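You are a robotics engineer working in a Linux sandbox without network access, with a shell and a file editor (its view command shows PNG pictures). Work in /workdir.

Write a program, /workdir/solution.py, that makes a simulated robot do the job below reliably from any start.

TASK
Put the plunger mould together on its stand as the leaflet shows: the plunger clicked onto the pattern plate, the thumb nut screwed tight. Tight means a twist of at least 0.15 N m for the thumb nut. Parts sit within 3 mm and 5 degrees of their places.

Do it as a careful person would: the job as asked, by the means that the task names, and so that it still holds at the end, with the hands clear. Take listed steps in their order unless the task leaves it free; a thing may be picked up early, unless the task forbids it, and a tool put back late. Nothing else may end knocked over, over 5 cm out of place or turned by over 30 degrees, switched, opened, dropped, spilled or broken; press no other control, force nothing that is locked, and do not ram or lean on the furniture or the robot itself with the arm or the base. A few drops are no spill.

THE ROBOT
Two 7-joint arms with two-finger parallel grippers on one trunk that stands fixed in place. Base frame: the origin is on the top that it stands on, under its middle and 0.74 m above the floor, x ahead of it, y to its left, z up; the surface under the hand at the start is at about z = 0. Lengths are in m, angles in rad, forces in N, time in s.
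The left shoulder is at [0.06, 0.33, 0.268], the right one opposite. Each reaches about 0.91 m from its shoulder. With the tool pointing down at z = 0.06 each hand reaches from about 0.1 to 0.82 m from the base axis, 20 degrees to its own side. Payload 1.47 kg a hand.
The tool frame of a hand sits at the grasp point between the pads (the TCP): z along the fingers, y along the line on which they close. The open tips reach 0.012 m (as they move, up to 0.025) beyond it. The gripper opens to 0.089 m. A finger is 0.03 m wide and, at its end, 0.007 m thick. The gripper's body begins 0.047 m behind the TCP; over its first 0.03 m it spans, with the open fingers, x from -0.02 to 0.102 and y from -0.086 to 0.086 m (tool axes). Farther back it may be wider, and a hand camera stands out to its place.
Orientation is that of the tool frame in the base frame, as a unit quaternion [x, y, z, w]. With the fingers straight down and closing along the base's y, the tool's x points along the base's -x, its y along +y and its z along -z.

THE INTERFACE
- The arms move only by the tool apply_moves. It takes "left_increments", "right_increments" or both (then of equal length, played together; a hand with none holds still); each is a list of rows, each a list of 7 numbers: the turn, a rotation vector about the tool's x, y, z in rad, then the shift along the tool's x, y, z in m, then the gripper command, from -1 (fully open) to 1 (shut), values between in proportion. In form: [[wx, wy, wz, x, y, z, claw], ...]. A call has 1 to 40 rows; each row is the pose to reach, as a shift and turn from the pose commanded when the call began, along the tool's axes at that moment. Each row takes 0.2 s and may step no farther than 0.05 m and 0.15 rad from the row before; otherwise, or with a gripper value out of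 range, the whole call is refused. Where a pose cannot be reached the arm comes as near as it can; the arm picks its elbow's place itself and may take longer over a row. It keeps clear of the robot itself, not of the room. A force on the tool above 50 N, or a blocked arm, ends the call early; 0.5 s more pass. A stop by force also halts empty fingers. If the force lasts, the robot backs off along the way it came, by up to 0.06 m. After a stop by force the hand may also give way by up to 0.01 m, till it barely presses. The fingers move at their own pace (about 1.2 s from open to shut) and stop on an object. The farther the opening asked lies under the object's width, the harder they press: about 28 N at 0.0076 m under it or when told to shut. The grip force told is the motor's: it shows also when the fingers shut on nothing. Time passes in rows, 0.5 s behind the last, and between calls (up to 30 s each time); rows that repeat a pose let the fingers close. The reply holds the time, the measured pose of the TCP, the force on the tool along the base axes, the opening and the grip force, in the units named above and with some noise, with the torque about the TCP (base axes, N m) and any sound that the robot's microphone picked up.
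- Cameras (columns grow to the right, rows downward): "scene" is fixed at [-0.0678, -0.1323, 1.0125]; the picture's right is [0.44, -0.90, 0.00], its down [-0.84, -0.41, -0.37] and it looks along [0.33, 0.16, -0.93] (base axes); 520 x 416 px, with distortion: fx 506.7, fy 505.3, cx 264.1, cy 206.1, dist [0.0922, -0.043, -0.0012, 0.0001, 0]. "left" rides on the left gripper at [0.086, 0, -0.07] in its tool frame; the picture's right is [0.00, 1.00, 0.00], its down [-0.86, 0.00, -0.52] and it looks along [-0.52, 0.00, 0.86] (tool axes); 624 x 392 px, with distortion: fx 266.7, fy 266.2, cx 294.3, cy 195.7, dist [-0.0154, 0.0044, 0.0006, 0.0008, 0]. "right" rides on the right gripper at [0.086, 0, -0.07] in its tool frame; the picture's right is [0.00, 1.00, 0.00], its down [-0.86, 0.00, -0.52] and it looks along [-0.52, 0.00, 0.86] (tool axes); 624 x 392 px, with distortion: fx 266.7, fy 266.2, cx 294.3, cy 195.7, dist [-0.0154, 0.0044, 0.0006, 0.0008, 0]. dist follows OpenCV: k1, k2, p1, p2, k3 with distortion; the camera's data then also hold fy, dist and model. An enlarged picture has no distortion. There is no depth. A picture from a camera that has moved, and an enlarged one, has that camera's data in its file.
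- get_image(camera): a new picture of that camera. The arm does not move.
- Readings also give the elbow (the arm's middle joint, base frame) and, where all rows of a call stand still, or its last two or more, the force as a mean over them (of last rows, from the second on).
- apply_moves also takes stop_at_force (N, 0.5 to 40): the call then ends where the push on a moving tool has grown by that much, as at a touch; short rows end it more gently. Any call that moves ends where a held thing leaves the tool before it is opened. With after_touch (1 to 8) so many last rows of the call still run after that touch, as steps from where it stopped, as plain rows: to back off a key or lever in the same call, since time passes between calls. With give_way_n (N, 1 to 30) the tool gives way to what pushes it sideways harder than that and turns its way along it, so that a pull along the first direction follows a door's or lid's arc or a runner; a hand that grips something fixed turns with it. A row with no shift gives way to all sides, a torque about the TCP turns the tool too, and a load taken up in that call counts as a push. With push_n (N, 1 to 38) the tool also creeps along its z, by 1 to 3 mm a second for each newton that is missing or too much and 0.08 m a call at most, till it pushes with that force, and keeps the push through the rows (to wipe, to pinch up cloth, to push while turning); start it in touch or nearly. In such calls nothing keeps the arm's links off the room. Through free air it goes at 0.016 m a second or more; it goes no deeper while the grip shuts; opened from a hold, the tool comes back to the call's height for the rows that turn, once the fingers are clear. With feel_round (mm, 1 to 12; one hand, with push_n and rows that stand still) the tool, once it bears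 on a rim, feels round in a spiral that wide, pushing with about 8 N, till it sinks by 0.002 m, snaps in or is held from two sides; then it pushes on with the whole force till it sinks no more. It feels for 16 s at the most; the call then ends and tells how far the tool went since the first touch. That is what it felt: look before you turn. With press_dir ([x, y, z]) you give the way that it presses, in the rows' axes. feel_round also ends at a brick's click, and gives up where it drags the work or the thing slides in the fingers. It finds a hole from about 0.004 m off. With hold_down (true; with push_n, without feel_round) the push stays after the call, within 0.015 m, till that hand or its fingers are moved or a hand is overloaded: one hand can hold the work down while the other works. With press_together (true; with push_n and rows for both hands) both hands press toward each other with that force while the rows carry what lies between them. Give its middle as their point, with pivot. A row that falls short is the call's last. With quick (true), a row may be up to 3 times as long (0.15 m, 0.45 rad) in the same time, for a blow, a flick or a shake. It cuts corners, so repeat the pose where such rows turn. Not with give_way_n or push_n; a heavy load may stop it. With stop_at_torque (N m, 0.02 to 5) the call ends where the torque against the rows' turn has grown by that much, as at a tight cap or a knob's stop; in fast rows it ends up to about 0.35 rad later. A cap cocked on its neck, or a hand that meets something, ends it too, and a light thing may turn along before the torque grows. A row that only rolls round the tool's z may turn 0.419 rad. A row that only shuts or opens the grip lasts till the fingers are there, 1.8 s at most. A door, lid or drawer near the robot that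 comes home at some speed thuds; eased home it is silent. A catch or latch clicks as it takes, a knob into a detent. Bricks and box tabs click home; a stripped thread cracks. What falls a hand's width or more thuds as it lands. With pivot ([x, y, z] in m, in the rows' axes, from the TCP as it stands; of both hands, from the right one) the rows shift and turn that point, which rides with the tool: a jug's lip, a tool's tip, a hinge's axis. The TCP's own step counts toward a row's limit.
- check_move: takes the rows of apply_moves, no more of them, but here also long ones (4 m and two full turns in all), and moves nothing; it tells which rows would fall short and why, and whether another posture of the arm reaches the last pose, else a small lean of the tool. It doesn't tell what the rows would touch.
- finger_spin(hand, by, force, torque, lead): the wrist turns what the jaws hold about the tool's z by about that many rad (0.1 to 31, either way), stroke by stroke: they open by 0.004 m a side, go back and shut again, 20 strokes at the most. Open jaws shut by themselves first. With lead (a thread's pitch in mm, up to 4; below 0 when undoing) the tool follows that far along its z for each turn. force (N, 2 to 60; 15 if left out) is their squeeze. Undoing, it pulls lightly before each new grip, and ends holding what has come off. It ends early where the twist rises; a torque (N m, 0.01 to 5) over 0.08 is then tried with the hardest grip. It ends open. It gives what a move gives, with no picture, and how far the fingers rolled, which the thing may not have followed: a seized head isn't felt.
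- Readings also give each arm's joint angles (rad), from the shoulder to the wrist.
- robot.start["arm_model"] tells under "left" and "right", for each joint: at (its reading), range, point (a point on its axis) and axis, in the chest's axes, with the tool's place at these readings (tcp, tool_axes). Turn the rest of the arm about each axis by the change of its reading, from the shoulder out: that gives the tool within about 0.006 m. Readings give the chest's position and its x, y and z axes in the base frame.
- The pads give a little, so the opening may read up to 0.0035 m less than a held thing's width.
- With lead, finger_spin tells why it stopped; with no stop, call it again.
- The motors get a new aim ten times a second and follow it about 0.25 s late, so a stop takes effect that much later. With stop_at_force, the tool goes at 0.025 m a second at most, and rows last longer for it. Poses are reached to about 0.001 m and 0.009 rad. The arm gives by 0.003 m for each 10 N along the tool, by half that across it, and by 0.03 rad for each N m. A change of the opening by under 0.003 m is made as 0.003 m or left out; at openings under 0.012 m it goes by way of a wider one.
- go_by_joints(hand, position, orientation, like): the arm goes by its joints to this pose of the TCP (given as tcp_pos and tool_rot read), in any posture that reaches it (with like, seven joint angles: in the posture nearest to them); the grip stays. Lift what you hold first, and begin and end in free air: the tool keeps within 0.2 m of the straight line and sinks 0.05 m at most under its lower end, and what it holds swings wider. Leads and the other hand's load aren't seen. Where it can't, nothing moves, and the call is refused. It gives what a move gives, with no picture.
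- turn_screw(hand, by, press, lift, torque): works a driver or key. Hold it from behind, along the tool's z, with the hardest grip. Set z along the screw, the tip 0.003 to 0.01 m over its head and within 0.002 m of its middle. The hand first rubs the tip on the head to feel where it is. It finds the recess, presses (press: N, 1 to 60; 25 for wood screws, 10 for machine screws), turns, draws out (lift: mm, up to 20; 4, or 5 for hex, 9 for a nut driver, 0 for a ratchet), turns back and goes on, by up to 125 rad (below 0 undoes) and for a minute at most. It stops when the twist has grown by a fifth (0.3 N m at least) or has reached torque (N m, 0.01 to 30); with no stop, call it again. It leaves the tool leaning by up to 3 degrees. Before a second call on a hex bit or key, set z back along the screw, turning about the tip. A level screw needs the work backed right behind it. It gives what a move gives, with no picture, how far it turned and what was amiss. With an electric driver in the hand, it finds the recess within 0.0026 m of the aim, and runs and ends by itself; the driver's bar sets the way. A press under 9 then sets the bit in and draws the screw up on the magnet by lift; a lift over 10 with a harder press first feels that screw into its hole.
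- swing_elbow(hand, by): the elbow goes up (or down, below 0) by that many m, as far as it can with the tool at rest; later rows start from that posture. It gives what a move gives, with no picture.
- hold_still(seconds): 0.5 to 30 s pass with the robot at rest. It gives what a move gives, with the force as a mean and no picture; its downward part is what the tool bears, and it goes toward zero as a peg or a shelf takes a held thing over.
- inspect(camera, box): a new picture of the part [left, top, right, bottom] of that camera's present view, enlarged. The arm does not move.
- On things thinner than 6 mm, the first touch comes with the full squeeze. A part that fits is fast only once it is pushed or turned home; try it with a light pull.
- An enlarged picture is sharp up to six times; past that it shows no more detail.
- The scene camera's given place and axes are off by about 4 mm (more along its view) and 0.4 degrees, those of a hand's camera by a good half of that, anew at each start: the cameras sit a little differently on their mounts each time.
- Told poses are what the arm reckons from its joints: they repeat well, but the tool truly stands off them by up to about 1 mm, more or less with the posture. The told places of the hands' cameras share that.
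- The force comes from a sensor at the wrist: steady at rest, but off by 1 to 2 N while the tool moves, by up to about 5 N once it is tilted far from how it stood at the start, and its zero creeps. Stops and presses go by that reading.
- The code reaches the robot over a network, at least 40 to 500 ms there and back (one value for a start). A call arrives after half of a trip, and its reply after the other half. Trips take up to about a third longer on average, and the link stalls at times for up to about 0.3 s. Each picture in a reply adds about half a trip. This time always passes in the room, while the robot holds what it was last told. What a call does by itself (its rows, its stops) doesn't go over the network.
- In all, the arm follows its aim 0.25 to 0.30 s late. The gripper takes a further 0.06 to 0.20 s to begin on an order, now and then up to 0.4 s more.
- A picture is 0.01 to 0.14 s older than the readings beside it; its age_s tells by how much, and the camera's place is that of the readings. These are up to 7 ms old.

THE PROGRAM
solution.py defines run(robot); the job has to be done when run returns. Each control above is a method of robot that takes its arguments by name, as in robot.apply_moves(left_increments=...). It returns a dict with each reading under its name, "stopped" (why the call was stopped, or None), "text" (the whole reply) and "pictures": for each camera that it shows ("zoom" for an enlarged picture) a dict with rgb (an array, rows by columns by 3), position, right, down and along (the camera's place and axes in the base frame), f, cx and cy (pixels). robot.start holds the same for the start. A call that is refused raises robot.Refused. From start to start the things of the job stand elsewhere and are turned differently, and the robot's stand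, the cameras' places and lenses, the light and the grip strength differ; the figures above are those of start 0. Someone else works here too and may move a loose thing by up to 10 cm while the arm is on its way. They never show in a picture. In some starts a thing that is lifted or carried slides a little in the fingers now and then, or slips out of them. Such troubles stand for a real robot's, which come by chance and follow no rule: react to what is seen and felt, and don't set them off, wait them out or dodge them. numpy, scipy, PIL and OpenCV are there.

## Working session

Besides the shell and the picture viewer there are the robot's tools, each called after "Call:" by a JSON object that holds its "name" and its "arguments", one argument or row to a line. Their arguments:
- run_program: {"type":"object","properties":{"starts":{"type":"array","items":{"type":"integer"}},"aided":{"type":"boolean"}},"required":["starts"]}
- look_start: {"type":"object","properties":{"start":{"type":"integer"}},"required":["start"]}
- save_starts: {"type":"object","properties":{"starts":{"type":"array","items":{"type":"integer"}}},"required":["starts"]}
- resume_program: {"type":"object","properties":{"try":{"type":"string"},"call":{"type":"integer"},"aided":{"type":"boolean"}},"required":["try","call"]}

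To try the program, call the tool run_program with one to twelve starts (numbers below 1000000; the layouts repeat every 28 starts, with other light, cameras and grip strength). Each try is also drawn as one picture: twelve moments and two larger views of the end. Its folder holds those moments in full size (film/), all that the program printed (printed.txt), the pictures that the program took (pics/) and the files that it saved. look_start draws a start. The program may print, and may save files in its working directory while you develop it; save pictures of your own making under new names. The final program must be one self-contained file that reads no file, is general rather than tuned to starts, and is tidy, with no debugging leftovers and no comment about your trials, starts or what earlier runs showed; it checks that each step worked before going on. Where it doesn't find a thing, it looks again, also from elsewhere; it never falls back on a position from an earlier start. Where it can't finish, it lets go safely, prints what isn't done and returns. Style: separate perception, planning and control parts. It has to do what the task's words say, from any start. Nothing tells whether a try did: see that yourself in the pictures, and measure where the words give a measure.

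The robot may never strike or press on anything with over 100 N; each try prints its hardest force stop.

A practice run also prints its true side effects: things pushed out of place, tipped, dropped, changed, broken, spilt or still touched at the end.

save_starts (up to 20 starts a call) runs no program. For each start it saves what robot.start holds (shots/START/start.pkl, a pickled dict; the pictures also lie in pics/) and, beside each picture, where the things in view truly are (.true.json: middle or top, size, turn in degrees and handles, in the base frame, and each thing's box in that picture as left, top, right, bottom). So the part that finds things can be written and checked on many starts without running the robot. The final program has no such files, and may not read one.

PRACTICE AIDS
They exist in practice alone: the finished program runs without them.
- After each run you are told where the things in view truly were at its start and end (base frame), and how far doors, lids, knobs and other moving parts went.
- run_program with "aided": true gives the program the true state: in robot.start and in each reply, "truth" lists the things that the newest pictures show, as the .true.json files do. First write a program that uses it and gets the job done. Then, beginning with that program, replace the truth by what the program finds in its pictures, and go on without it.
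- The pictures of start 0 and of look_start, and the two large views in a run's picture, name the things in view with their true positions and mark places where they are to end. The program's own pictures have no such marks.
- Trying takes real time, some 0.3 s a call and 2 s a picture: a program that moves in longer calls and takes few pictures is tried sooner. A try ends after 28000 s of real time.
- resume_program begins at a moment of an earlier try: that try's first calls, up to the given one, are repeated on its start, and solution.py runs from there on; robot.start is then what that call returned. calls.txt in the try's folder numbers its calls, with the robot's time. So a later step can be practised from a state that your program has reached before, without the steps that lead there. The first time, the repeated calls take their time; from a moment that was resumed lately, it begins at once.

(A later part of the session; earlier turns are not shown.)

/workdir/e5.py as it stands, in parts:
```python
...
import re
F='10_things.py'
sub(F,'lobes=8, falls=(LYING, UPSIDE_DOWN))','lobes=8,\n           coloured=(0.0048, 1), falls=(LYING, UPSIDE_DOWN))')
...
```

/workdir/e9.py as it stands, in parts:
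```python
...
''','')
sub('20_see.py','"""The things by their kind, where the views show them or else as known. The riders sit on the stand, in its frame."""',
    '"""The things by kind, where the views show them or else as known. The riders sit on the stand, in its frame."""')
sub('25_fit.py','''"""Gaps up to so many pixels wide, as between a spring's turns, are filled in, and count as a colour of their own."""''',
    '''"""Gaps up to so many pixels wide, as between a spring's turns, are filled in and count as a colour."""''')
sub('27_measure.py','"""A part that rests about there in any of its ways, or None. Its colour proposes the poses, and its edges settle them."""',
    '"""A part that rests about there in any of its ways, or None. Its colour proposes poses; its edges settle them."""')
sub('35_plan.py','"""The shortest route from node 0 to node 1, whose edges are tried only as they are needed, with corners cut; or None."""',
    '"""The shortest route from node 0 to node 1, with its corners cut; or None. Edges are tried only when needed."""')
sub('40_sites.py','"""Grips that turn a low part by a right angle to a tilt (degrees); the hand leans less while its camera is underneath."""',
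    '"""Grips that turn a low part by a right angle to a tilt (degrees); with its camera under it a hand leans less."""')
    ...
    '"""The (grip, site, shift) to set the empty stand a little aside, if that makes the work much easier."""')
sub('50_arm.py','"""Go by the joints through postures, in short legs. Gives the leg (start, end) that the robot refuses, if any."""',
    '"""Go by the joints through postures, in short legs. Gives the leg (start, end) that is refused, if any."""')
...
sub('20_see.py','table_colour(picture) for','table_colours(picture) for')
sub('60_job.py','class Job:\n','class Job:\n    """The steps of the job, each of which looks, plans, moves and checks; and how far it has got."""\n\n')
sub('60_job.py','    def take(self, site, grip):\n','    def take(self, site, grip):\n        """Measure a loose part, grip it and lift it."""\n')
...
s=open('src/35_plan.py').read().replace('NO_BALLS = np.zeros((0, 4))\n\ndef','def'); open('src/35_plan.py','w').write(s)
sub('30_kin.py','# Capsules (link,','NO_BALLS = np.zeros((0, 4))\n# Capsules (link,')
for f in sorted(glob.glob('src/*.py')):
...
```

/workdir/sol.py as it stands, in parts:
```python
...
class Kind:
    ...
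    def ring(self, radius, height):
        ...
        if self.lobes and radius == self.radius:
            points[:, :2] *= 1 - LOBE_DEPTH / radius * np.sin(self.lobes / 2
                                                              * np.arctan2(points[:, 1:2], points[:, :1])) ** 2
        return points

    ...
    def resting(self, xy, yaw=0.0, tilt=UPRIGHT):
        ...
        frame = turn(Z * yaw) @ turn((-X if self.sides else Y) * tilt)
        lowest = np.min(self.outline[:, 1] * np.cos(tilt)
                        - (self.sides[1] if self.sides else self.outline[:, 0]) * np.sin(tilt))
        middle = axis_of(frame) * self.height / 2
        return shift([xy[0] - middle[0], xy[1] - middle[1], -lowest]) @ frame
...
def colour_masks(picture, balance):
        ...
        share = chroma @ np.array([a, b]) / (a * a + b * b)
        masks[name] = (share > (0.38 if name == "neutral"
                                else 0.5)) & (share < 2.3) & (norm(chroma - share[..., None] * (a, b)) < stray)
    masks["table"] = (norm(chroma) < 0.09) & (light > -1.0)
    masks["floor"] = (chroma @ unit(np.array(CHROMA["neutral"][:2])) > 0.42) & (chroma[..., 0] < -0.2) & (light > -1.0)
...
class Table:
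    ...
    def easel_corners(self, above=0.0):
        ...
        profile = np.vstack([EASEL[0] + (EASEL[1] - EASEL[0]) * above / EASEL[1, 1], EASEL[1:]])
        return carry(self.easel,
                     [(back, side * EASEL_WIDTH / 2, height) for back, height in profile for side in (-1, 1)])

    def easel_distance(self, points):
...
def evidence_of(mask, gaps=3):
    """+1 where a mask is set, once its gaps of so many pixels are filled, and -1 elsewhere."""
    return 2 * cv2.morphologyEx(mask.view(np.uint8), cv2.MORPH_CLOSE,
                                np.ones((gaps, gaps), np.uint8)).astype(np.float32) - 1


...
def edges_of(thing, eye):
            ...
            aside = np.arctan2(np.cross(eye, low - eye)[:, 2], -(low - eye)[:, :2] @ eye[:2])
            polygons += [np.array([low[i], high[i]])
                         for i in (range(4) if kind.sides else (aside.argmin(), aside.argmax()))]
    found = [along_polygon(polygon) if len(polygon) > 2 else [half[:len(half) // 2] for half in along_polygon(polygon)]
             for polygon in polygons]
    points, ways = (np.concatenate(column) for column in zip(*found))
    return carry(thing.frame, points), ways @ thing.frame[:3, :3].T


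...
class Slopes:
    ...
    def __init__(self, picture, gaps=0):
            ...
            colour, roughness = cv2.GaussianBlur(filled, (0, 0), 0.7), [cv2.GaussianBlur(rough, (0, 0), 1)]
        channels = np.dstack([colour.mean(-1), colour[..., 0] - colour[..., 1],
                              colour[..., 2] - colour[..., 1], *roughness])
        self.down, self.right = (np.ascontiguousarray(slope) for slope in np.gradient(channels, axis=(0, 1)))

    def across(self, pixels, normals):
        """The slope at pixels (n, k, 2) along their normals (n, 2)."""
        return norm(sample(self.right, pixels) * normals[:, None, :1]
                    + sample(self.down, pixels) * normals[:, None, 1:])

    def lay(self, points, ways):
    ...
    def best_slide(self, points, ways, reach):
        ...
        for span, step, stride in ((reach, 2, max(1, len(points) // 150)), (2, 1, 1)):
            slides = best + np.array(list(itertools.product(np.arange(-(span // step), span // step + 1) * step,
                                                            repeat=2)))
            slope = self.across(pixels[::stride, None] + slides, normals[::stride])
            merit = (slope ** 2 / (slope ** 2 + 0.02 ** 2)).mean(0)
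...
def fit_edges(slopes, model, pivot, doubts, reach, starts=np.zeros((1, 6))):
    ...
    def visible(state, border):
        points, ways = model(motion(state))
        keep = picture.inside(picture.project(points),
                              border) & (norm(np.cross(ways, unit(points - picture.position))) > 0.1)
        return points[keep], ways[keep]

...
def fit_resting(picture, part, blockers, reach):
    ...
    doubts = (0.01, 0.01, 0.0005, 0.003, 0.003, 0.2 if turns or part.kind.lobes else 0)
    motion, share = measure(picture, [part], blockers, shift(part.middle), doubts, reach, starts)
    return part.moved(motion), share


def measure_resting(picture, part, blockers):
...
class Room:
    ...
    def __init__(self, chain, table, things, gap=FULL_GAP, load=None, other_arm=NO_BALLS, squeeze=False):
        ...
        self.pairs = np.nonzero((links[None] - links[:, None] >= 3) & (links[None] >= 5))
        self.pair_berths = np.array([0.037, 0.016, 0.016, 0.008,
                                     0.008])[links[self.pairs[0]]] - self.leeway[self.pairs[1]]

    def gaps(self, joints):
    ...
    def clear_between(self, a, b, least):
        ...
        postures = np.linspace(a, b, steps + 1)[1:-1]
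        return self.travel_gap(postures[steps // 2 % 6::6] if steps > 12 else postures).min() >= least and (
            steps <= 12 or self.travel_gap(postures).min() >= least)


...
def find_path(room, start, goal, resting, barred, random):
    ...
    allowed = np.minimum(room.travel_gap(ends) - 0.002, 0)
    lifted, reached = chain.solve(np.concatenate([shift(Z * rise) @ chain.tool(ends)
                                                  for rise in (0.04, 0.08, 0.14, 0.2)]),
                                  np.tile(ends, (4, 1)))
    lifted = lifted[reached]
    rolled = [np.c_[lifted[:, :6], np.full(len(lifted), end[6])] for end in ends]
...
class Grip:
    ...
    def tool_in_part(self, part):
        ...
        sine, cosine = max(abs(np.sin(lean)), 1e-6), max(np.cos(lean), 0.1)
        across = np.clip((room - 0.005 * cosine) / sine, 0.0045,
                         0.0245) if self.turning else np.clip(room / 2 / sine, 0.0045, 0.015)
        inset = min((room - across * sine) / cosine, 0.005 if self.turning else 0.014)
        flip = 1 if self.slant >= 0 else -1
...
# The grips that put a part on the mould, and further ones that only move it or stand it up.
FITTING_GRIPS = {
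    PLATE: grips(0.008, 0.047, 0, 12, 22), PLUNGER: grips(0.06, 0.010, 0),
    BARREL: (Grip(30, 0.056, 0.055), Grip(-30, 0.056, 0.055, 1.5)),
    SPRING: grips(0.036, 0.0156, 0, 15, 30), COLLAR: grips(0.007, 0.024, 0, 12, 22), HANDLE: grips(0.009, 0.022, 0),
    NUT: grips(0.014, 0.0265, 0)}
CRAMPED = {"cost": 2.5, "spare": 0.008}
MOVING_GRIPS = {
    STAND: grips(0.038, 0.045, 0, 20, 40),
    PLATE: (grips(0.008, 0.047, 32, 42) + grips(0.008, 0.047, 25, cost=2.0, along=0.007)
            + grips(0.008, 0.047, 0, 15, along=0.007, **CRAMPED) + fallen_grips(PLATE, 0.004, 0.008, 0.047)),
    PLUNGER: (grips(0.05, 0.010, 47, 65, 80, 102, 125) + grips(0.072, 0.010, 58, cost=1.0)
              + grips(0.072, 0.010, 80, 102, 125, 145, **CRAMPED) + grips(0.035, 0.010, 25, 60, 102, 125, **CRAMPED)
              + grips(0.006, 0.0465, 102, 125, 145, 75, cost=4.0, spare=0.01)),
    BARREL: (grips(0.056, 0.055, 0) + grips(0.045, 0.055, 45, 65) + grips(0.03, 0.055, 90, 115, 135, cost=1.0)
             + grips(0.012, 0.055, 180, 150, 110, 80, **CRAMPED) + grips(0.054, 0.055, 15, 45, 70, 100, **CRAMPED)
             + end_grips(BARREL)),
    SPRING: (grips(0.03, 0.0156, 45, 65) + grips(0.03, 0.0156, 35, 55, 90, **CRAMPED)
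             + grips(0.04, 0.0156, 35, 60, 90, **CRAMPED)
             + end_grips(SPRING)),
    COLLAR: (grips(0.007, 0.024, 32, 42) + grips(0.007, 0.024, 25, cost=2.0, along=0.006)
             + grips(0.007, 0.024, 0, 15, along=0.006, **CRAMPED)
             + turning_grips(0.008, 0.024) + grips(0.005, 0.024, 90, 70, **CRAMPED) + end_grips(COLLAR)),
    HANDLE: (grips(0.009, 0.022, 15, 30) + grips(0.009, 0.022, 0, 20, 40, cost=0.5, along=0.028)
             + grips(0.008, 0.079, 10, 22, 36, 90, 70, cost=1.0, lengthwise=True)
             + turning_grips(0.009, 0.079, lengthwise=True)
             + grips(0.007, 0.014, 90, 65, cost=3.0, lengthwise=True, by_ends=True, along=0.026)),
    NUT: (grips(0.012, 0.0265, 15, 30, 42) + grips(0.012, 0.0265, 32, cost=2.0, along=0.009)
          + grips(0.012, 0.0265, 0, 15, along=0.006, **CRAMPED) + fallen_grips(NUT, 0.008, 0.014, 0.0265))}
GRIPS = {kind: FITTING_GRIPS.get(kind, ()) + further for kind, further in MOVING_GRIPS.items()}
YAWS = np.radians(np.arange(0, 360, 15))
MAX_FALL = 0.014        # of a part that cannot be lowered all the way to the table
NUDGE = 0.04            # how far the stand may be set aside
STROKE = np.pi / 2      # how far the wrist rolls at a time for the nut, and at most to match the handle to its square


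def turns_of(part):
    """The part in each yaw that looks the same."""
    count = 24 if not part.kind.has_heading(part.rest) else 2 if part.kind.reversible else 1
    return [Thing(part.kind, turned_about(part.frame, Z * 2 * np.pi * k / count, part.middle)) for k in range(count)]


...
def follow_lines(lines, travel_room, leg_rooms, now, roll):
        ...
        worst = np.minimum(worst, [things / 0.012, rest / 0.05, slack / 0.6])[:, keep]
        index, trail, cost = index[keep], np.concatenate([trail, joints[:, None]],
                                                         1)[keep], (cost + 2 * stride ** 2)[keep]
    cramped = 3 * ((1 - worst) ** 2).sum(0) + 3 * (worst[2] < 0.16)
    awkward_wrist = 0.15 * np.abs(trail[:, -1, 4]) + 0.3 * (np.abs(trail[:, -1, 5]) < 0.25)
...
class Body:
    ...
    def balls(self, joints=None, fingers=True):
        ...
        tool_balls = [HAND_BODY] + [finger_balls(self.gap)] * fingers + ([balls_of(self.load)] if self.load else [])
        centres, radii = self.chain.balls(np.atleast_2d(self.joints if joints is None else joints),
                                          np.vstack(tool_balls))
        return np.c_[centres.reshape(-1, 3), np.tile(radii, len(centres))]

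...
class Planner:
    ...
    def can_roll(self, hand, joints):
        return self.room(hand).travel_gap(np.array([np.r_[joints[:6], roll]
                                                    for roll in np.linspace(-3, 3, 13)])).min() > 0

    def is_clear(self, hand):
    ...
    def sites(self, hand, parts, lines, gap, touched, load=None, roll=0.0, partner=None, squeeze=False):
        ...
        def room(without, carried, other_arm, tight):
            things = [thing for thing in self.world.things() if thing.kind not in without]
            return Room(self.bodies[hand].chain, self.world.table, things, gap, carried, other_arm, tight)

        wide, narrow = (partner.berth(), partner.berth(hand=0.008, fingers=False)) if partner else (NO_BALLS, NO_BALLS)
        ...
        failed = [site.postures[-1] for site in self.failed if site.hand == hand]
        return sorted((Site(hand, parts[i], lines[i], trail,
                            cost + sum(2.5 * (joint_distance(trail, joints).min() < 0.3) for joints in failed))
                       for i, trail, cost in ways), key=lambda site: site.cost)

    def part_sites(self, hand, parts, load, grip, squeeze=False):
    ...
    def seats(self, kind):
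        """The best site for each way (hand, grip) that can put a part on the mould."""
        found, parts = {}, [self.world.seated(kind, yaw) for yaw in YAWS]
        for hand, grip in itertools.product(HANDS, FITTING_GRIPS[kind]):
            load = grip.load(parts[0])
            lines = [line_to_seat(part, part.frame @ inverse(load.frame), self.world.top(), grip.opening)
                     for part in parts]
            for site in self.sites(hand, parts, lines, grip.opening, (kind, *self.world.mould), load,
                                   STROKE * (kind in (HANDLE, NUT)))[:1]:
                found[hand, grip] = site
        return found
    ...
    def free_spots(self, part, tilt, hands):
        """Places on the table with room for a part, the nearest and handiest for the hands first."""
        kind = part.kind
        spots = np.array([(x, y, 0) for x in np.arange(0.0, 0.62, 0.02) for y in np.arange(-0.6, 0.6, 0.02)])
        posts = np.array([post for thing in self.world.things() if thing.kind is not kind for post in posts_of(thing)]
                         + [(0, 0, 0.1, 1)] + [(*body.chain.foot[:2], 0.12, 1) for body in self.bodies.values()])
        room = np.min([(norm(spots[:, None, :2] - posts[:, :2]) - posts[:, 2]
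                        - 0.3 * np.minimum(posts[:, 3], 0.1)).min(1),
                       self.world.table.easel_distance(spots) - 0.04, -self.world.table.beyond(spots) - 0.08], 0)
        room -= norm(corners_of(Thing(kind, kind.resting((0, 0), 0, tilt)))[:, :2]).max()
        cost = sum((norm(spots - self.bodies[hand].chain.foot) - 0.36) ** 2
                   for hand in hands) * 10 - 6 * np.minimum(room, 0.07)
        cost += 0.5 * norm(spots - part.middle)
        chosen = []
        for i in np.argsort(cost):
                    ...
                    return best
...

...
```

```bash
cd /workdir && cat > e10.py <<'E'
import ed
def sub(p,a,b):
    try: ed.sub(p,a,b)
    except AssertionError as e: print('FAIL',str(e)[:200])
sub('10_things.py','''            points[:, :2] *= 1 - LOBE_DEPTH / radius * np.sin(self.lobes / 2
                                                              * np.arctan2(points[:, 1:2], points[:, :1])) ** 2
''','''            angles = np.arctan2(points[:, 1:2], points[:, :1])
            points[:, :2] *= 1 - LOBE_DEPTH / radius * np.sin(self.lobes / 2 * angles) ** 2
''')
sub('10_things.py','''        lowest = np.min(self.outline[:, 1] * np.cos(tilt)
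                        - (self.sides[1] if self.sides else self.outline[:, 0]) * np.sin(tilt))
''','''        half_width = self.sides[1] if self.sides else self.outline[:, 0]
        lowest = np.min(self.outline[:, 1] * np.cos(tilt) - half_width * np.sin(tilt))
''')
sub('20_see.py','''        masks[name] = (share > (0.38 if name == "neutral"
                                else 0.5)) & (share < 2.3) & (norm(chroma - share[..., None] * (a, b)) < stray)
''','''        least = 0.38 if name == "neutral" else 0.5
        masks[name] = (share > least) & (share < 2.3) & (norm(chroma - share[..., None] * (a, b)) < stray)
''')
sub('20_see.py','''        return carry(self.easel,
                     [(back, side * EASEL_WIDTH / 2, height) for back, height in profile for side in (-1, 1)])
''','''        corners = [(back, side * EASEL_WIDTH / 2, height) for back, height in profile for side in (-1, 1)]
        return carry(self.easel, corners)
''')
sub('20_see.py','''    return 2 * cv2.morphologyEx(mask.view(np.uint8), cv2.MORPH_CLOSE,
                                np.ones((gaps, gaps), np.uint8)).astype(np.float32) - 1
''','''    filled = cv2.morphologyEx(mask.view(np.uint8), cv2.MORPH_CLOSE, np.ones((gaps, gaps), np.uint8))
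    return 2 * filled.astype(np.float32) - 1
''')
sub('25_fit.py','''            polygons += [np.array([low[i], high[i]])
                         for i in (range(4) if kind.sides else (aside.argmin(), aside.argmax()))]
''','''            outermost = range(4) if kind.sides else (aside.argmin(), aside.argmax())
            polygons += [np.array([low[i], high[i]]) for i in outermost]
''')
sub('25_fit.py','''        channels = np.dstack([colour.mean(-1), colour[..., 0] - colour[..., 1],
                              colour[..., 2] - colour[..., 1], *roughness])
''','''        channels = np.dstack([colour.mean(-1), colour[..., ::2] - colour[..., 1:2], *roughness])
''')
sub('25_fit.py','''        return norm(sample(self.right, pixels) * normals[:, None, :1]
                    + sample(self.down, pixels) * normals[:, None, 1:])
''','''        right, down = sample(self.right, pixels), sample(self.down, pixels)
        return norm(right * normals[:, None, :1] + down * normals[:, None, 1:])
''')
sub('25_fit.py','''            slides = best + np.array(list(itertools.product(np.arange(-(span // step), span // step + 1) * step,
                                                            repeat=2)))
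''','''            offsets = np.arange(-(span // step), span // step + 1) * step
            slides = best + np.array(list(itertools.product(offsets, repeat=2)))
''')
sub('25_fit.py','''        keep = picture.inside(picture.project(points),
                              border) & (norm(np.cross(ways, unit(points - picture.position))) > 0.1)
''','''        broadside = norm(np.cross(ways, unit(points - picture.position))) > 0.1
        keep = picture.inside(picture.project(points), border) & broadside
''')
sub('25_fit.py','''        points, ways = (np.concatenate(column)
                        for column in zip(*(edges_of(thing, picture.position) for thing in moved)))
''','''        points, ways = map(np.concatenate, zip(*(edges_of(thing, picture.position) for thing in moved)))
''')
sub('25_fit.py','''    points, ways = (np.concatenate(column) for column in zip(*found))
''','''    points, ways = map(np.concatenate, zip(*found))
''')
sub('27_measure.py','''    motion, share = measure(picture, [part], blockers, shift(part.middle),
                            (0.001, 0.001, 0.0005, 0.003, 0.003, 0.2), 0.001,
                            steps(5, np.linspace(-period / 2, period / 2, round(period / 0.09), endpoint=False)))
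''','''    doubts = (0.001, 0.001, 0.0005, 0.003, 0.003, 0.2)
    starts = steps(5, np.linspace(-period / 2, period / 2, round(period / 0.09), endpoint=False))
    motion, share = measure(picture, [part], blockers, shift(part.middle), doubts, 0.001, starts)
''')
sub('30_kin.py','''            gram = np.swapaxes(rates, 1,
                               2) @ rates + (2e-5 + 0.02 * np.sum(miss ** 2, -1))[:, None, None] * np.eye(miss.shape[1])
''','''            damping = 2e-5 + 0.02 * np.sum(miss ** 2, -1)
            gram = np.swapaxes(rates, 1, 2) @ rates + damping[:, None, None] * np.eye(miss.shape[1])
''')
sub('35_plan.py','''        self.pair_berths = np.array([0.037, 0.016, 0.016, 0.008,
                                     0.008])[links[self.pairs[0]]] - self.leeway[self.pairs[1]]
''','''        link_berths = np.array([0.037, 0.016, 0.016, 0.008, 0.008])
        self.pair_berths = link_berths[links[self.pairs[0]]] - self.leeway[self.pairs[1]]
''')
sub('35_plan.py','''        return self.travel_gap(postures[steps // 2 % 6::6] if steps > 12 else postures).min() >= least and (
            steps <= 12 or self.travel_gap(postures).min() >= least)
''','''        if steps > 12 and self.travel_gap(postures[steps // 2 % 6::6]).min() < least:
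            return False
        return self.travel_gap(postures).min() >= least
''')
sub('35_plan.py','''    lifted, reached = chain.solve(np.concatenate([shift(Z * rise) @ chain.tool(ends)
                                                  for rise in (0.04, 0.08, 0.14, 0.2)]),
                                  np.tile(ends, (4, 1)))
''','''    above = np.concatenate([shift(Z * rise) @ chain.tool(ends) for rise in (0.04, 0.08, 0.14, 0.2)])
    lifted, reached = chain.solve(above, np.tile(ends, (4, 1)))
''')
sub('40_sites.py','''        across = np.clip((room - 0.005 * cosine) / sine, 0.0045,
                         0.0245) if self.turning else np.clip(room / 2 / sine, 0.0045, 0.015)
''','''        if self.turning:
            across = np.clip((room - 0.005 * cosine) / sine, 0.0045, 0.0245)
        else:
            across = np.clip(room / 2 / sine, 0.0045, 0.015)
''')
s=open('src/40_sites.py').read()
a=s.index('FITTING_GRIPS = {'); b=s.index('GRIPS = {kind: FITTING')
s=s[:a]+'''FITTING_GRIPS = {
    PLATE: grips(0.008, 0.047, 0, 12, 22),
    PLUNGER: grips(0.06, 0.010, 0),
    BARREL: (Grip(30, 0.056, 0.055), Grip(-30, 0.056, 0.055, 1.5)),
    SPRING: grips(0.036, 0.0156, 0, 15, 30),
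    COLLAR: grips(0.007, 0.024, 0, 12, 22),
    HANDLE: grips(0.009, 0.022, 0),
    NUT: grips(0.014, 0.0265, 0)}
CRAMPED = {"cost": 2.5, "spare": 0.008}
MOVING_GRIPS = {
    STAND: grips(0.038, 0.045, 0, 20, 40),
    PLATE: (grips(0.008, 0.047, 32, 42)
            + grips(0.008, 0.047, 25, cost=2.0, along=0.007)
            + grips(0.008, 0.047, 0, 15, along=0.007, **CRAMPED)
            + fallen_grips(PLATE, 0.004, 0.008, 0.047)),
    PLUNGER: (grips(0.05, 0.010, 47, 65, 80, 102, 125)
              + grips(0.072, 0.010, 58, cost=1.0)
              + grips(0.072, 0.010, 80, 102, 125, 145, **CRAMPED)
              + grips(0.035, 0.010, 25, 60, 102, 125, **CRAMPED)
              + grips(0.006, 0.0465, 102, 125, 145, 75, cost=4.0, spare=0.01)),
    BARREL: (grips(0.056, 0.055, 0)
             + grips(0.045, 0.055, 45, 65)
             + grips(0.03, 0.055, 90, 115, 135, cost=1.0)
             + grips(0.012, 0.055, 180, 150, 110, 80, **CRAMPED)
             + grips(0.054, 0.055, 15, 45, 70, 100, **CRAMPED)
             + end_grips(BARREL)),
    SPRING: (grips(0.03, 0.0156, 45, 65)
             + grips(0.03, 0.0156, 35, 55, 90, **CRAMPED)
             + grips(0.04, 0.0156, 35, 60, 90, **CRAMPED)
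             + end_grips(SPRING)),
    COLLAR: (grips(0.007, 0.024, 32, 42)
             + grips(0.007, 0.024, 25, cost=2.0, along=0.006)
             + grips(0.007, 0.024, 0, 15, along=0.006, **CRAMPED)
             + turning_grips(0.008, 0.024)
             + grips(0.005, 0.024, 90, 70, **CRAMPED)
             + end_grips(COLLAR)),
    HANDLE: (grips(0.009, 0.022, 15, 30)
             + grips(0.009, 0.022, 0, 20, 40, cost=0.5, along=0.028)
             + grips(0.008, 0.079, 10, 22, 36, 90, 70, cost=1.0, lengthwise=True)
             + turning_grips(0.009, 0.079, lengthwise=True)
             + grips(0.007, 0.014, 90, 65, cost=3.0, lengthwise=True, by_ends=True, along=0.026)),
    NUT: (grips(0.012, 0.0265, 15, 30, 42)
          + grips(0.012, 0.0265, 32, cost=2.0, along=0.009)
          + grips(0.012, 0.0265, 0, 15, along=0.006, **CRAMPED)
          + fallen_grips(NUT, 0.008, 0.014, 0.0265))}
'''+s[b:]
open('src/40_sites.py','w').write(s)
sub('40_sites.py','''        index, trail, cost = index[keep], np.concatenate([trail, joints[:, None]],
                                                         1)[keep], (cost + 2 * stride ** 2)[keep]
''','''        trail = np.concatenate([trail, joints[:, None]], 1)[keep]
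        index, cost = index[keep], (cost + 2 * stride ** 2)[keep]
''')
sub('40_sites.py','''        centres, radii = self.chain.balls(np.atleast_2d(self.joints if joints is None else joints),
                                          np.vstack(tool_balls))
''','''        postures = np.atleast_2d(self.joints if joints is None else joints)
        centres, radii = self.chain.balls(postures, np.vstack(tool_balls))
''')
sub('40_sites.py','''        return self.room(hand).travel_gap(np.array([np.r_[joints[:6], roll]
                                                    for roll in np.linspace(-3, 3, 13)])).min() > 0
''','''        rolled = np.array([np.r_[joints[:6], roll] for roll in np.linspace(-3, 3, 13)])
        return self.room(hand).travel_gap(rolled).min() > 0
''')
sub('40_sites.py','''        return sorted((Site(hand, parts[i], lines[i], trail,
                            cost + sum(2.5 * (joint_distance(trail, joints).min() < 0.3) for joints in failed))
                       for i, trail, cost in ways), key=lambda site: site.cost)
''','''        sites = []
        for i, trail, cost in ways:
            failures = sum(joint_distance(trail, joints).min() < 0.3 for joints in failed)
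            sites.append(Site(hand, parts[i], lines[i], trail, cost + 2.5 * failures))
        return sorted(sites, key=lambda site: site.cost)
''')
sub('40_sites.py','''        found, parts = {}, [self.world.seated(kind, yaw) for yaw in YAWS]
''','''        found, parts = {}, [self.world.seated(kind, yaw) for yaw in YAWS]
        roll = STROKE * (kind in (HANDLE, NUT))
''')
sub('40_sites.py','''            for site in self.sites(hand, parts, lines, grip.opening, (kind, *self.world.mould), load,
                                   STROKE * (kind in (HANDLE, NUT)))[:1]:
''','''            for site in self.sites(hand, parts, lines, grip.opening, (kind, *self.world.mould), load, roll)[:1]:
''')
sub('40_sites.py','''        room = np.min([(norm(spots[:, None, :2] - posts[:, :2]) - posts[:, 2]
                        - 0.3 * np.minimum(posts[:, 3], 0.1)).min(1),
                       self.world.table.easel_distance(spots) - 0.04, -self.world.table.beyond(spots) - 0.08], 0)
''','''        to_posts = norm(spots[:, None, :2] - posts[:, :2]) - posts[:, 2] - 0.3 * np.minimum(posts[:, 3], 0.1)
        room = np.min([to_posts.min(1), table.easel_distance(spots) - 0.04, -table.beyond(spots) - 0.08], 0)
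''')
sub('40_sites.py','''        kind = part.kind
        spots = np.array(''','''        kind, table = part.kind, self.world.table
        spots = np.array(''')
sub('40_sites.py','''        cost = sum((norm(spots - self.bodies[hand].chain.foot) - 0.36) ** 2
                   for hand in hands) * 10 - 6 * np.minimum(room, 0.07)
        cost += 0.5 * norm(spots - part.middle)
''','''        unhandy = sum((norm(spots - self.bodies[hand].chain.foot) - 0.36) ** 2 for hand in hands)
        cost = 10 * unhandy - 6 * np.minimum(room, 0.07) + 0.5 * norm(spots - part.middle)
''')
sub('40_sites.py','''                ways = [Transfer(grip, pick, drop, False) for grip, pick in picks
                        for drop in self.part_sites(pick.hand, turns_of(there), grip.load(part), grip)[:1]]
                if ways:
                    best = min(best, (cheapest(ways).cost + onward_cost(there), cheapest(ways)),
                               key=lambda found: found[0])
''','''                way = cheapest(Transfer(grip, pick, drop, False) for grip, pick in picks
                               for drop in self.part_sites(pick.hand, turns_of(there), grip.load(part), grip)[:1])
                if way:
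                    best = min(best, (way.cost + onward_cost(there), way), key=lambda found: found[0])
''')
sub('40_sites.py','''            ways = [(hand, grip) for hand in HANDS
                    for grip in GRIPS[kind] if can_set_down(thing, grip, next_tilt(thing))]
''','''            ways = itertools.product(HANDS, [grip for grip in GRIPS[kind] if can_set_down(thing, grip, next_tilt(thing))])
'''.replace('''            ways = itertools.product(HANDS, [grip for grip in GRIPS[kind] if can_set_down(thing, grip, next_tilt(thing))])
''','''            usable = [grip for grip in GRIPS[kind] if can_set_down(thing, grip, next_tilt(thing))]
            ways = itertools.product(HANDS, usable)
'''))
sub('40_sites.py','''            hands = [min(seats, key=lambda way: seats[way].cost
                         + way[1].cost)[0]] + [pick.hand for _, pick in picks[:1]]
''','''            fitter, _ = min(seats, key=lambda way: seats[way].cost + way[1].cost)
            hands = [fitter] + [pick.hand for _, pick in picks[:1]]
''')
sub('40_sites.py','''                for site in self.part_sites(hand, [part for there in layings(kind, spot, tilt)
                                                   for part in turns_of(there)], body.load, grip)[:1]:
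                    return site
''','''                parts = [part for there in layings(kind, spot, tilt) for part in turns_of(there)]
                if sites := self.part_sites(hand, parts, body.load, grip):
                    return sites[0]
''')
sub('40_sites.py','''        holds = [replace(site, cost=site.cost + dear + 0.3 * (abs(wrap(site.part.yaw - handle_yaw, np.pi)) > 0.01))
                 for hand in HANDS if self.sites(other(hand), nuts, lines, grip.opening, self.world.mould, None, STROKE)
                 for slant, dear in ((90, 0.1), (75, 0), (60, 0.3), (-90, 1))
                 for site in self.sites(hand, handles, [line_to_handle(handle, slant) for handle in handles],
                                        0.04, self.world.mould)[:12]]
''','''
        def twists(hand, partner=None):
            return self.sites(hand, nuts, lines, grip.opening, self.world.mould, roll=STROKE, partner=partner)

        def holdings(hand, slant):
            approaches = [line_to_handle(handle, slant) for handle in handles]
            return self.sites(hand, handles, approaches, HANDLE_OPENING, self.world.mould)[:12]

        holds = [replace(site, cost=site.cost + dear + 0.3 * (abs(wrap(site.part.yaw - handle_yaw, np.pi)) > 0.01))
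                 for hand in HANDS if twists(other(hand))
                 for slant, dear in ((90, 0.1), (75, 0), (60, 0.3), (-90, 1)) for site in holdings(hand, slant)]
''')
sub('40_sites.py','''            for twist in self.sites(other(hold.hand), nuts, lines, grip.opening, self.world.mould,
                                    None, STROKE, holder)[:1]:
''','''            for twist in twists(other(hold.hand), holder)[:1]:
''')
sub('40_sites.py','''STROKE = np.pi / 2 ''','''NUT_OPENING, HANDLE_OPENING = 0.042, 0.04
STROKE = np.pi / 2 ''')
sub('60_job.py','''NUT_OPENING, HANDLE_OPENING = 0.042, 0.04
''','')
sub('60_job.py','''SNUG, TIGHT = 0.09, 0.15        # twists of the nut (N m)
PITCH = 0.001           # of the nut's thread
''','''SNUG = 0.09             # the nut's twist (N m) once it is down on the handle
TIGHT = 0.15            # the twist that is asked for
PITCH = 0.001           # of the nut's thread
''')
sub('50_arm.py','''                tool = chain.tool(joints)
                try:
                    reply = self.rig.call("go_by_joints", hand=self.hand, position=place_of(tool).tolist(),
                                          like=joints.tolist(),
                                          orientation=Rotation.from_matrix(tool[:3, :3]).as_quat().tolist())
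''','''                tool = chain.tool(joints)
                goal = {"position": place_of(tool), "orientation": Rotation.from_matrix(tool[:3, :3]).as_quat()}
                try:
                    reply = self.rig.call("go_by_joints", hand=self.hand, like=joints.tolist(), **goal)
'''.replace('''goal = {"position": place_of(tool), "orientation": Rotation.from_matrix(tool[:3, :3]).as_quat()}''','''position, orientation = place_of(tool).tolist(), Rotation.from_matrix(tool[:3, :3]).as_quat().tolist()''').replace('''like=joints.tolist(), **goal)''','''position=position, orientation=orientation,
                                          like=joints.tolist())'''))
sub('60_job.py','''        return [thing for thing in self.world.things()
                if thing.kind not in without] + arm.fingers() + ([arm.held] if arm.body.load else [])
''','''        things = [thing for thing in self.world.things() if thing.kind not in without]
        return things + arm.fingers() + ([arm.held] if arm.body.load else [])
''')
sub('60_job.py','''        look, hover, bottom = line_to_part(part, placing(grip.load(site.part), part, site.poses[-1]),
                                           grip.width, world.lift(part))
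''','''        tool = placing(grip.load(site.part), part, site.poses[-1])
        look, hover, bottom = line_to_part(part, tool, grip.width, world.lift(part))
''')
sub('60_job.py','''        _, hover, bottom = line_to_seat(goal, placing(arm.body.load, goal, site.poses[-1]), world.top(),
                                        arm.grip.opening)
''','''        tool = placing(arm.body.load, goal, site.poses[-1])
        _, hover, bottom = line_to_seat(goal, tool, world.top(), arm.grip.opening)
''')
sub('60_job.py','''            self.world.mould[NUT] = nut.moved(shift(-Z * min(PITCH * STROKE / (2 * np.pi),
                                                             nut.frame[2, 3] - SEAT[NUT])))
''','''            sunk = min(PITCH * STROKE / (2 * np.pi), nut.frame[2, 3] - SEAT[NUT])
            self.world.mould[NUT] = nut.moved(shift(-Z * sunk))
''')
sub('60_job.py','''        return [f"the {kind.name} is not on the mould"
                for kind in PARTS if kind not in fitted] + ["the thumb nut is not tight"] * (not self.tight)
''','''        missing = [f"the {kind.name} is not on the mould" for kind in PARTS if kind not in fitted]
        return missing + ["the thumb nut is not tight"] * (not self.tight)
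''')
sub('60_job.py','''    print("Not done: " + "; ".join(job.undone()) + "."
          if job.undone() else "The mould is put together and the thumb nut is tight.")
''','''    if job.undone():
        print("Not done: " + "; ".join(job.undone()) + ".")
    else:
        print("The mould is put together and the thumb nut is tight.")
''')
sub('40_sites.py','NUDGE = 0.04            #','NUDGE = 0.035           #')
E
python e10.py; python build.py; awk 'length>120 {print FILENAME": "FNR}' src/*.py; python -m pyflakes sol.py 2>&1 | head; python -m pycodestyle --max-line-length=120 sol.py 2>&1 | head; cat t_plan.py
```

```text
python3.13: No module named pyflakes
python3.13: No module named pycodestyle
from dev import *
W=pickle.load(open('worlds.pkl','rb')); KN={k.name:k for k in NAMES}
def setup(s):
    st,out=pickle.load(open(f'sv/{s}.pkl','rb')); m=out[-1][2]
    edges,easel,F=W[s]; T={KN[n]:Thing(KN[n],f) for n,f in F.items()}
    w=World(Table(edges,easel),T,{STAND:T.pop(STAND)})
    B={h:Body(Chain(st,h),np.array(m[h+'_joint angles']),.089) for h in HANDS}
    return w,B,Planner(B,w)
def goto(P,B,site):
    o=other(site.hand); msg=''
    for g in P.retreats(o,site.postures):
        if g is not B[o].joints:
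            p=P.path(o,g)
            if p is None: msg+='x'; continue
            B[o].joints=g; msg+='w'
        p=P.path(site.hand,site.postures[0])
        if p is not None: break
    else: p=None
    B[site.hand].joints=site.postures[0]
    return msg+('NOPATH' if p is None else str(len(p)))
def job(s,perturb=None):
    w,B,P=setup(s); t0=time.time(); msg=f'{s}:'
    if perturb: perturb(w)
    f=P.stand_shift()
    if f: msg+=f' STAND{f[1].hand[0]}{f[0].slant}({f[1].cost:.1f}){f[2]}'; w.shift_mould(f[2])
    for k in PARTS:
        for i in range(6):
            try: t=P.transfer(w.loose[k])
            except Trouble as e: msg+=f' !!{e}'; w.loose.pop(k); w.mould[k]=w.seated(k); break
            kk=t.pick.part.kind; b=B[t.pick.hand]; b.gap=t.grip.opening; a=goto(P,B,t.pick); b.load=Thing(kk,inverse(t.pick.poses[-1])@t.pick.part.frame); w.loose.pop(kk); msg+="*"*(kk is not k)
            a+='/'+goto(P,B,t.drop); b.load=None
            msg+=f" {k.name.split()[-1][:4] if i==0 else '>'}{t.pick.hand[0].upper()}{t.grip.slant}({t.pick.cost:.1f},{t.drop.cost:.1f};{a})"
            if t.final: w.mould[k]=t.drop.part; b.joints=t.drop.postures[3]; break
            w.loose[kk]=t.drop.part
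    try:
        h,t=P.tightening(w.mould[HANDLE].yaw); B[t.hand].gap=.042; B[h.hand].gap=.04; a=goto(P,B,t); a+='/'+goto(P,B,h); B[h.hand].joints=h.postures[-1]; B[h.hand].gap=.022; p=P.path(t.hand,t.postures[0])
        msg+=f" hold{h.hand[0].upper()}{np.degrees(angle_between(axis_of(h.poses[-1]),-Z)):.0f}{'u' if h.poses[-1][2,0]>0 else 'd'}({h.cost:.1f},{t.cost:.1f};{a},{'NOPATH' if p is None else len(p)})"
    except Trouble as e: msg+=f' !!{e}'
    print(msg,f'{time.time()-t0:.0f}s',flush=True)
if __name__=='__main__':
    for s in (map(int,sys.argv[1:]) if sys.argv[1:] else range(28)): job(s)
```

```bash
cd /workdir && export OMP_NUM_THREADS=1 OPENBLAS_NUM_THREADS=1; (timeout 550 python t_plan.py 9 0 > o1.txt 2>&1 &  timeout 550 python t_plan.py 21 3 > o2.txt 2>&1; wait); cat o1.txt o2.txt
```

```text
9: STANDr20(2.8)[ 0.03  -0.018  0.   ] platR22(0.5,0.1;2/w2) plunL47(1.5,2.6;w2/w3) >R0(0.6,1.1;w4/w3) barrR30(0.1,0.3;w3/3) spriR15(0.4,0.1;2/2) collR12(2.2,0.3;w3/w3) handR0(0.2,1.9;3/w3) nutR0(0.7,1.9;3/w3) holdR75d(0.6,2.9;w2/w3,2) 95s
0: platR12(0.2,0.2;2/2) plunL47(1.5,2.4;w2/3) >L0(0.4,0.2;2/2) barrL30(0.2,0.3;w2/2) spriL0(0.1,0.2;2/2) collL0(0.1,0.0;3/2) handL0(2.1,0.1;w3/2) nutL0(0.1,0.1;3/2) holdL75d(0.5,0.5;w2/w2,2) 52s
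21: STANDr20(1.1)[ 0.03  -0.018  0.   ] platL22(1.1,1.0;2/2) plunL47(8.6,2.5;3/2) >L0(0.3,2.4;3/2) barrL30(4.5,0.6;2/2) spriL15(1.1,0.8;2/2) collL22(1.7,0.3;w2/2) handL0(0.2,1.5;2/2) nutR15(0.3,0.2;w2/2) >L0(0.2,1.3;w2/2) holdR75d(0.8,1.3;2/w4,2) 145s
3: platL0(0.2,3.8;2/2) plunL47(1.5,2.5;4/w4) >R0(0.2,1.8;w2/w3) barrR30(0.4,0.7;2/w2) spriL35(1.5,0.9;w2/w2) >R0(0.3,1.2;w2/w2) collR12(0.4,0.3;3/w3) handR0(0.2,0.6;3/3) nutL-55(3.1,1.2;w2/2) >R0(0.2,0.3;w2/w3) holdL75d(1.0,0.4;2/w2,2) 65s
```

```bash
cd /workdir && python - <<'E'
import ast,re
s=open('sol.py').read(); t=ast.parse(s)
names=[n.name for n in ast.walk(t) if isinstance(n,(ast.FunctionDef,ast.ClassDef))]+[x.id for n in t.body if isinstance(n,ast.Assign) for tg in n.targets for x in ast.walk(tg) if isinstance(x,ast.Name)]
for n in set(names):
    if len(re.findall(r'\b'+n+r'\b',s))<2: print('unused',n)
L=s.split('\n')
for i,l in enumerate(L):
    if re.match(r'(def |class |@)',l) and not L[i-1].startswith('@') and not (L[i-1]=='' and L[i-2]==''): print(i+1,l[:60])
    if l!=l.rstrip(): print('trail',i+1)
print(len(L))
E
```

```text
unused run
32 def norm(v):
612 def along_polygon(corners, spacing=0.0012):
2545
```

```bash
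cd /workdir && python build.py final && cp -r src src_v5 && grep -nE "truth|open\(\"|pickle|hook|stress" solution.py; tail -25 solution.py
```

```text
        missing = [f"the {kind.name} is not on the mould" for kind in PARTS if kind not in fitted]
        return missing + ["the thumb nut is not tight"] * (not self.tight)


def run(robot):
    """Do the job, picking it up again after each step that goes wrong."""
    job = Job(robot)
    for attempt in range(TRIES):
        try:
            if attempt:
                job.recover(elsewhere=attempt % 2 == 0)
            job.carry_on()
            break
        except Trouble as trouble:
            print(f"A step went wrong: {trouble}.")
    for _ in range(3):
        try:
            job.leave()
            break
        except Trouble as trouble:
            print(f"While leaving: {trouble}.")
    if job.undone():
        print("Not done: " + "; ".join(job.undone()) + ".")
    else:
        print("The mould is put together and the thumb nut is tight.")
```

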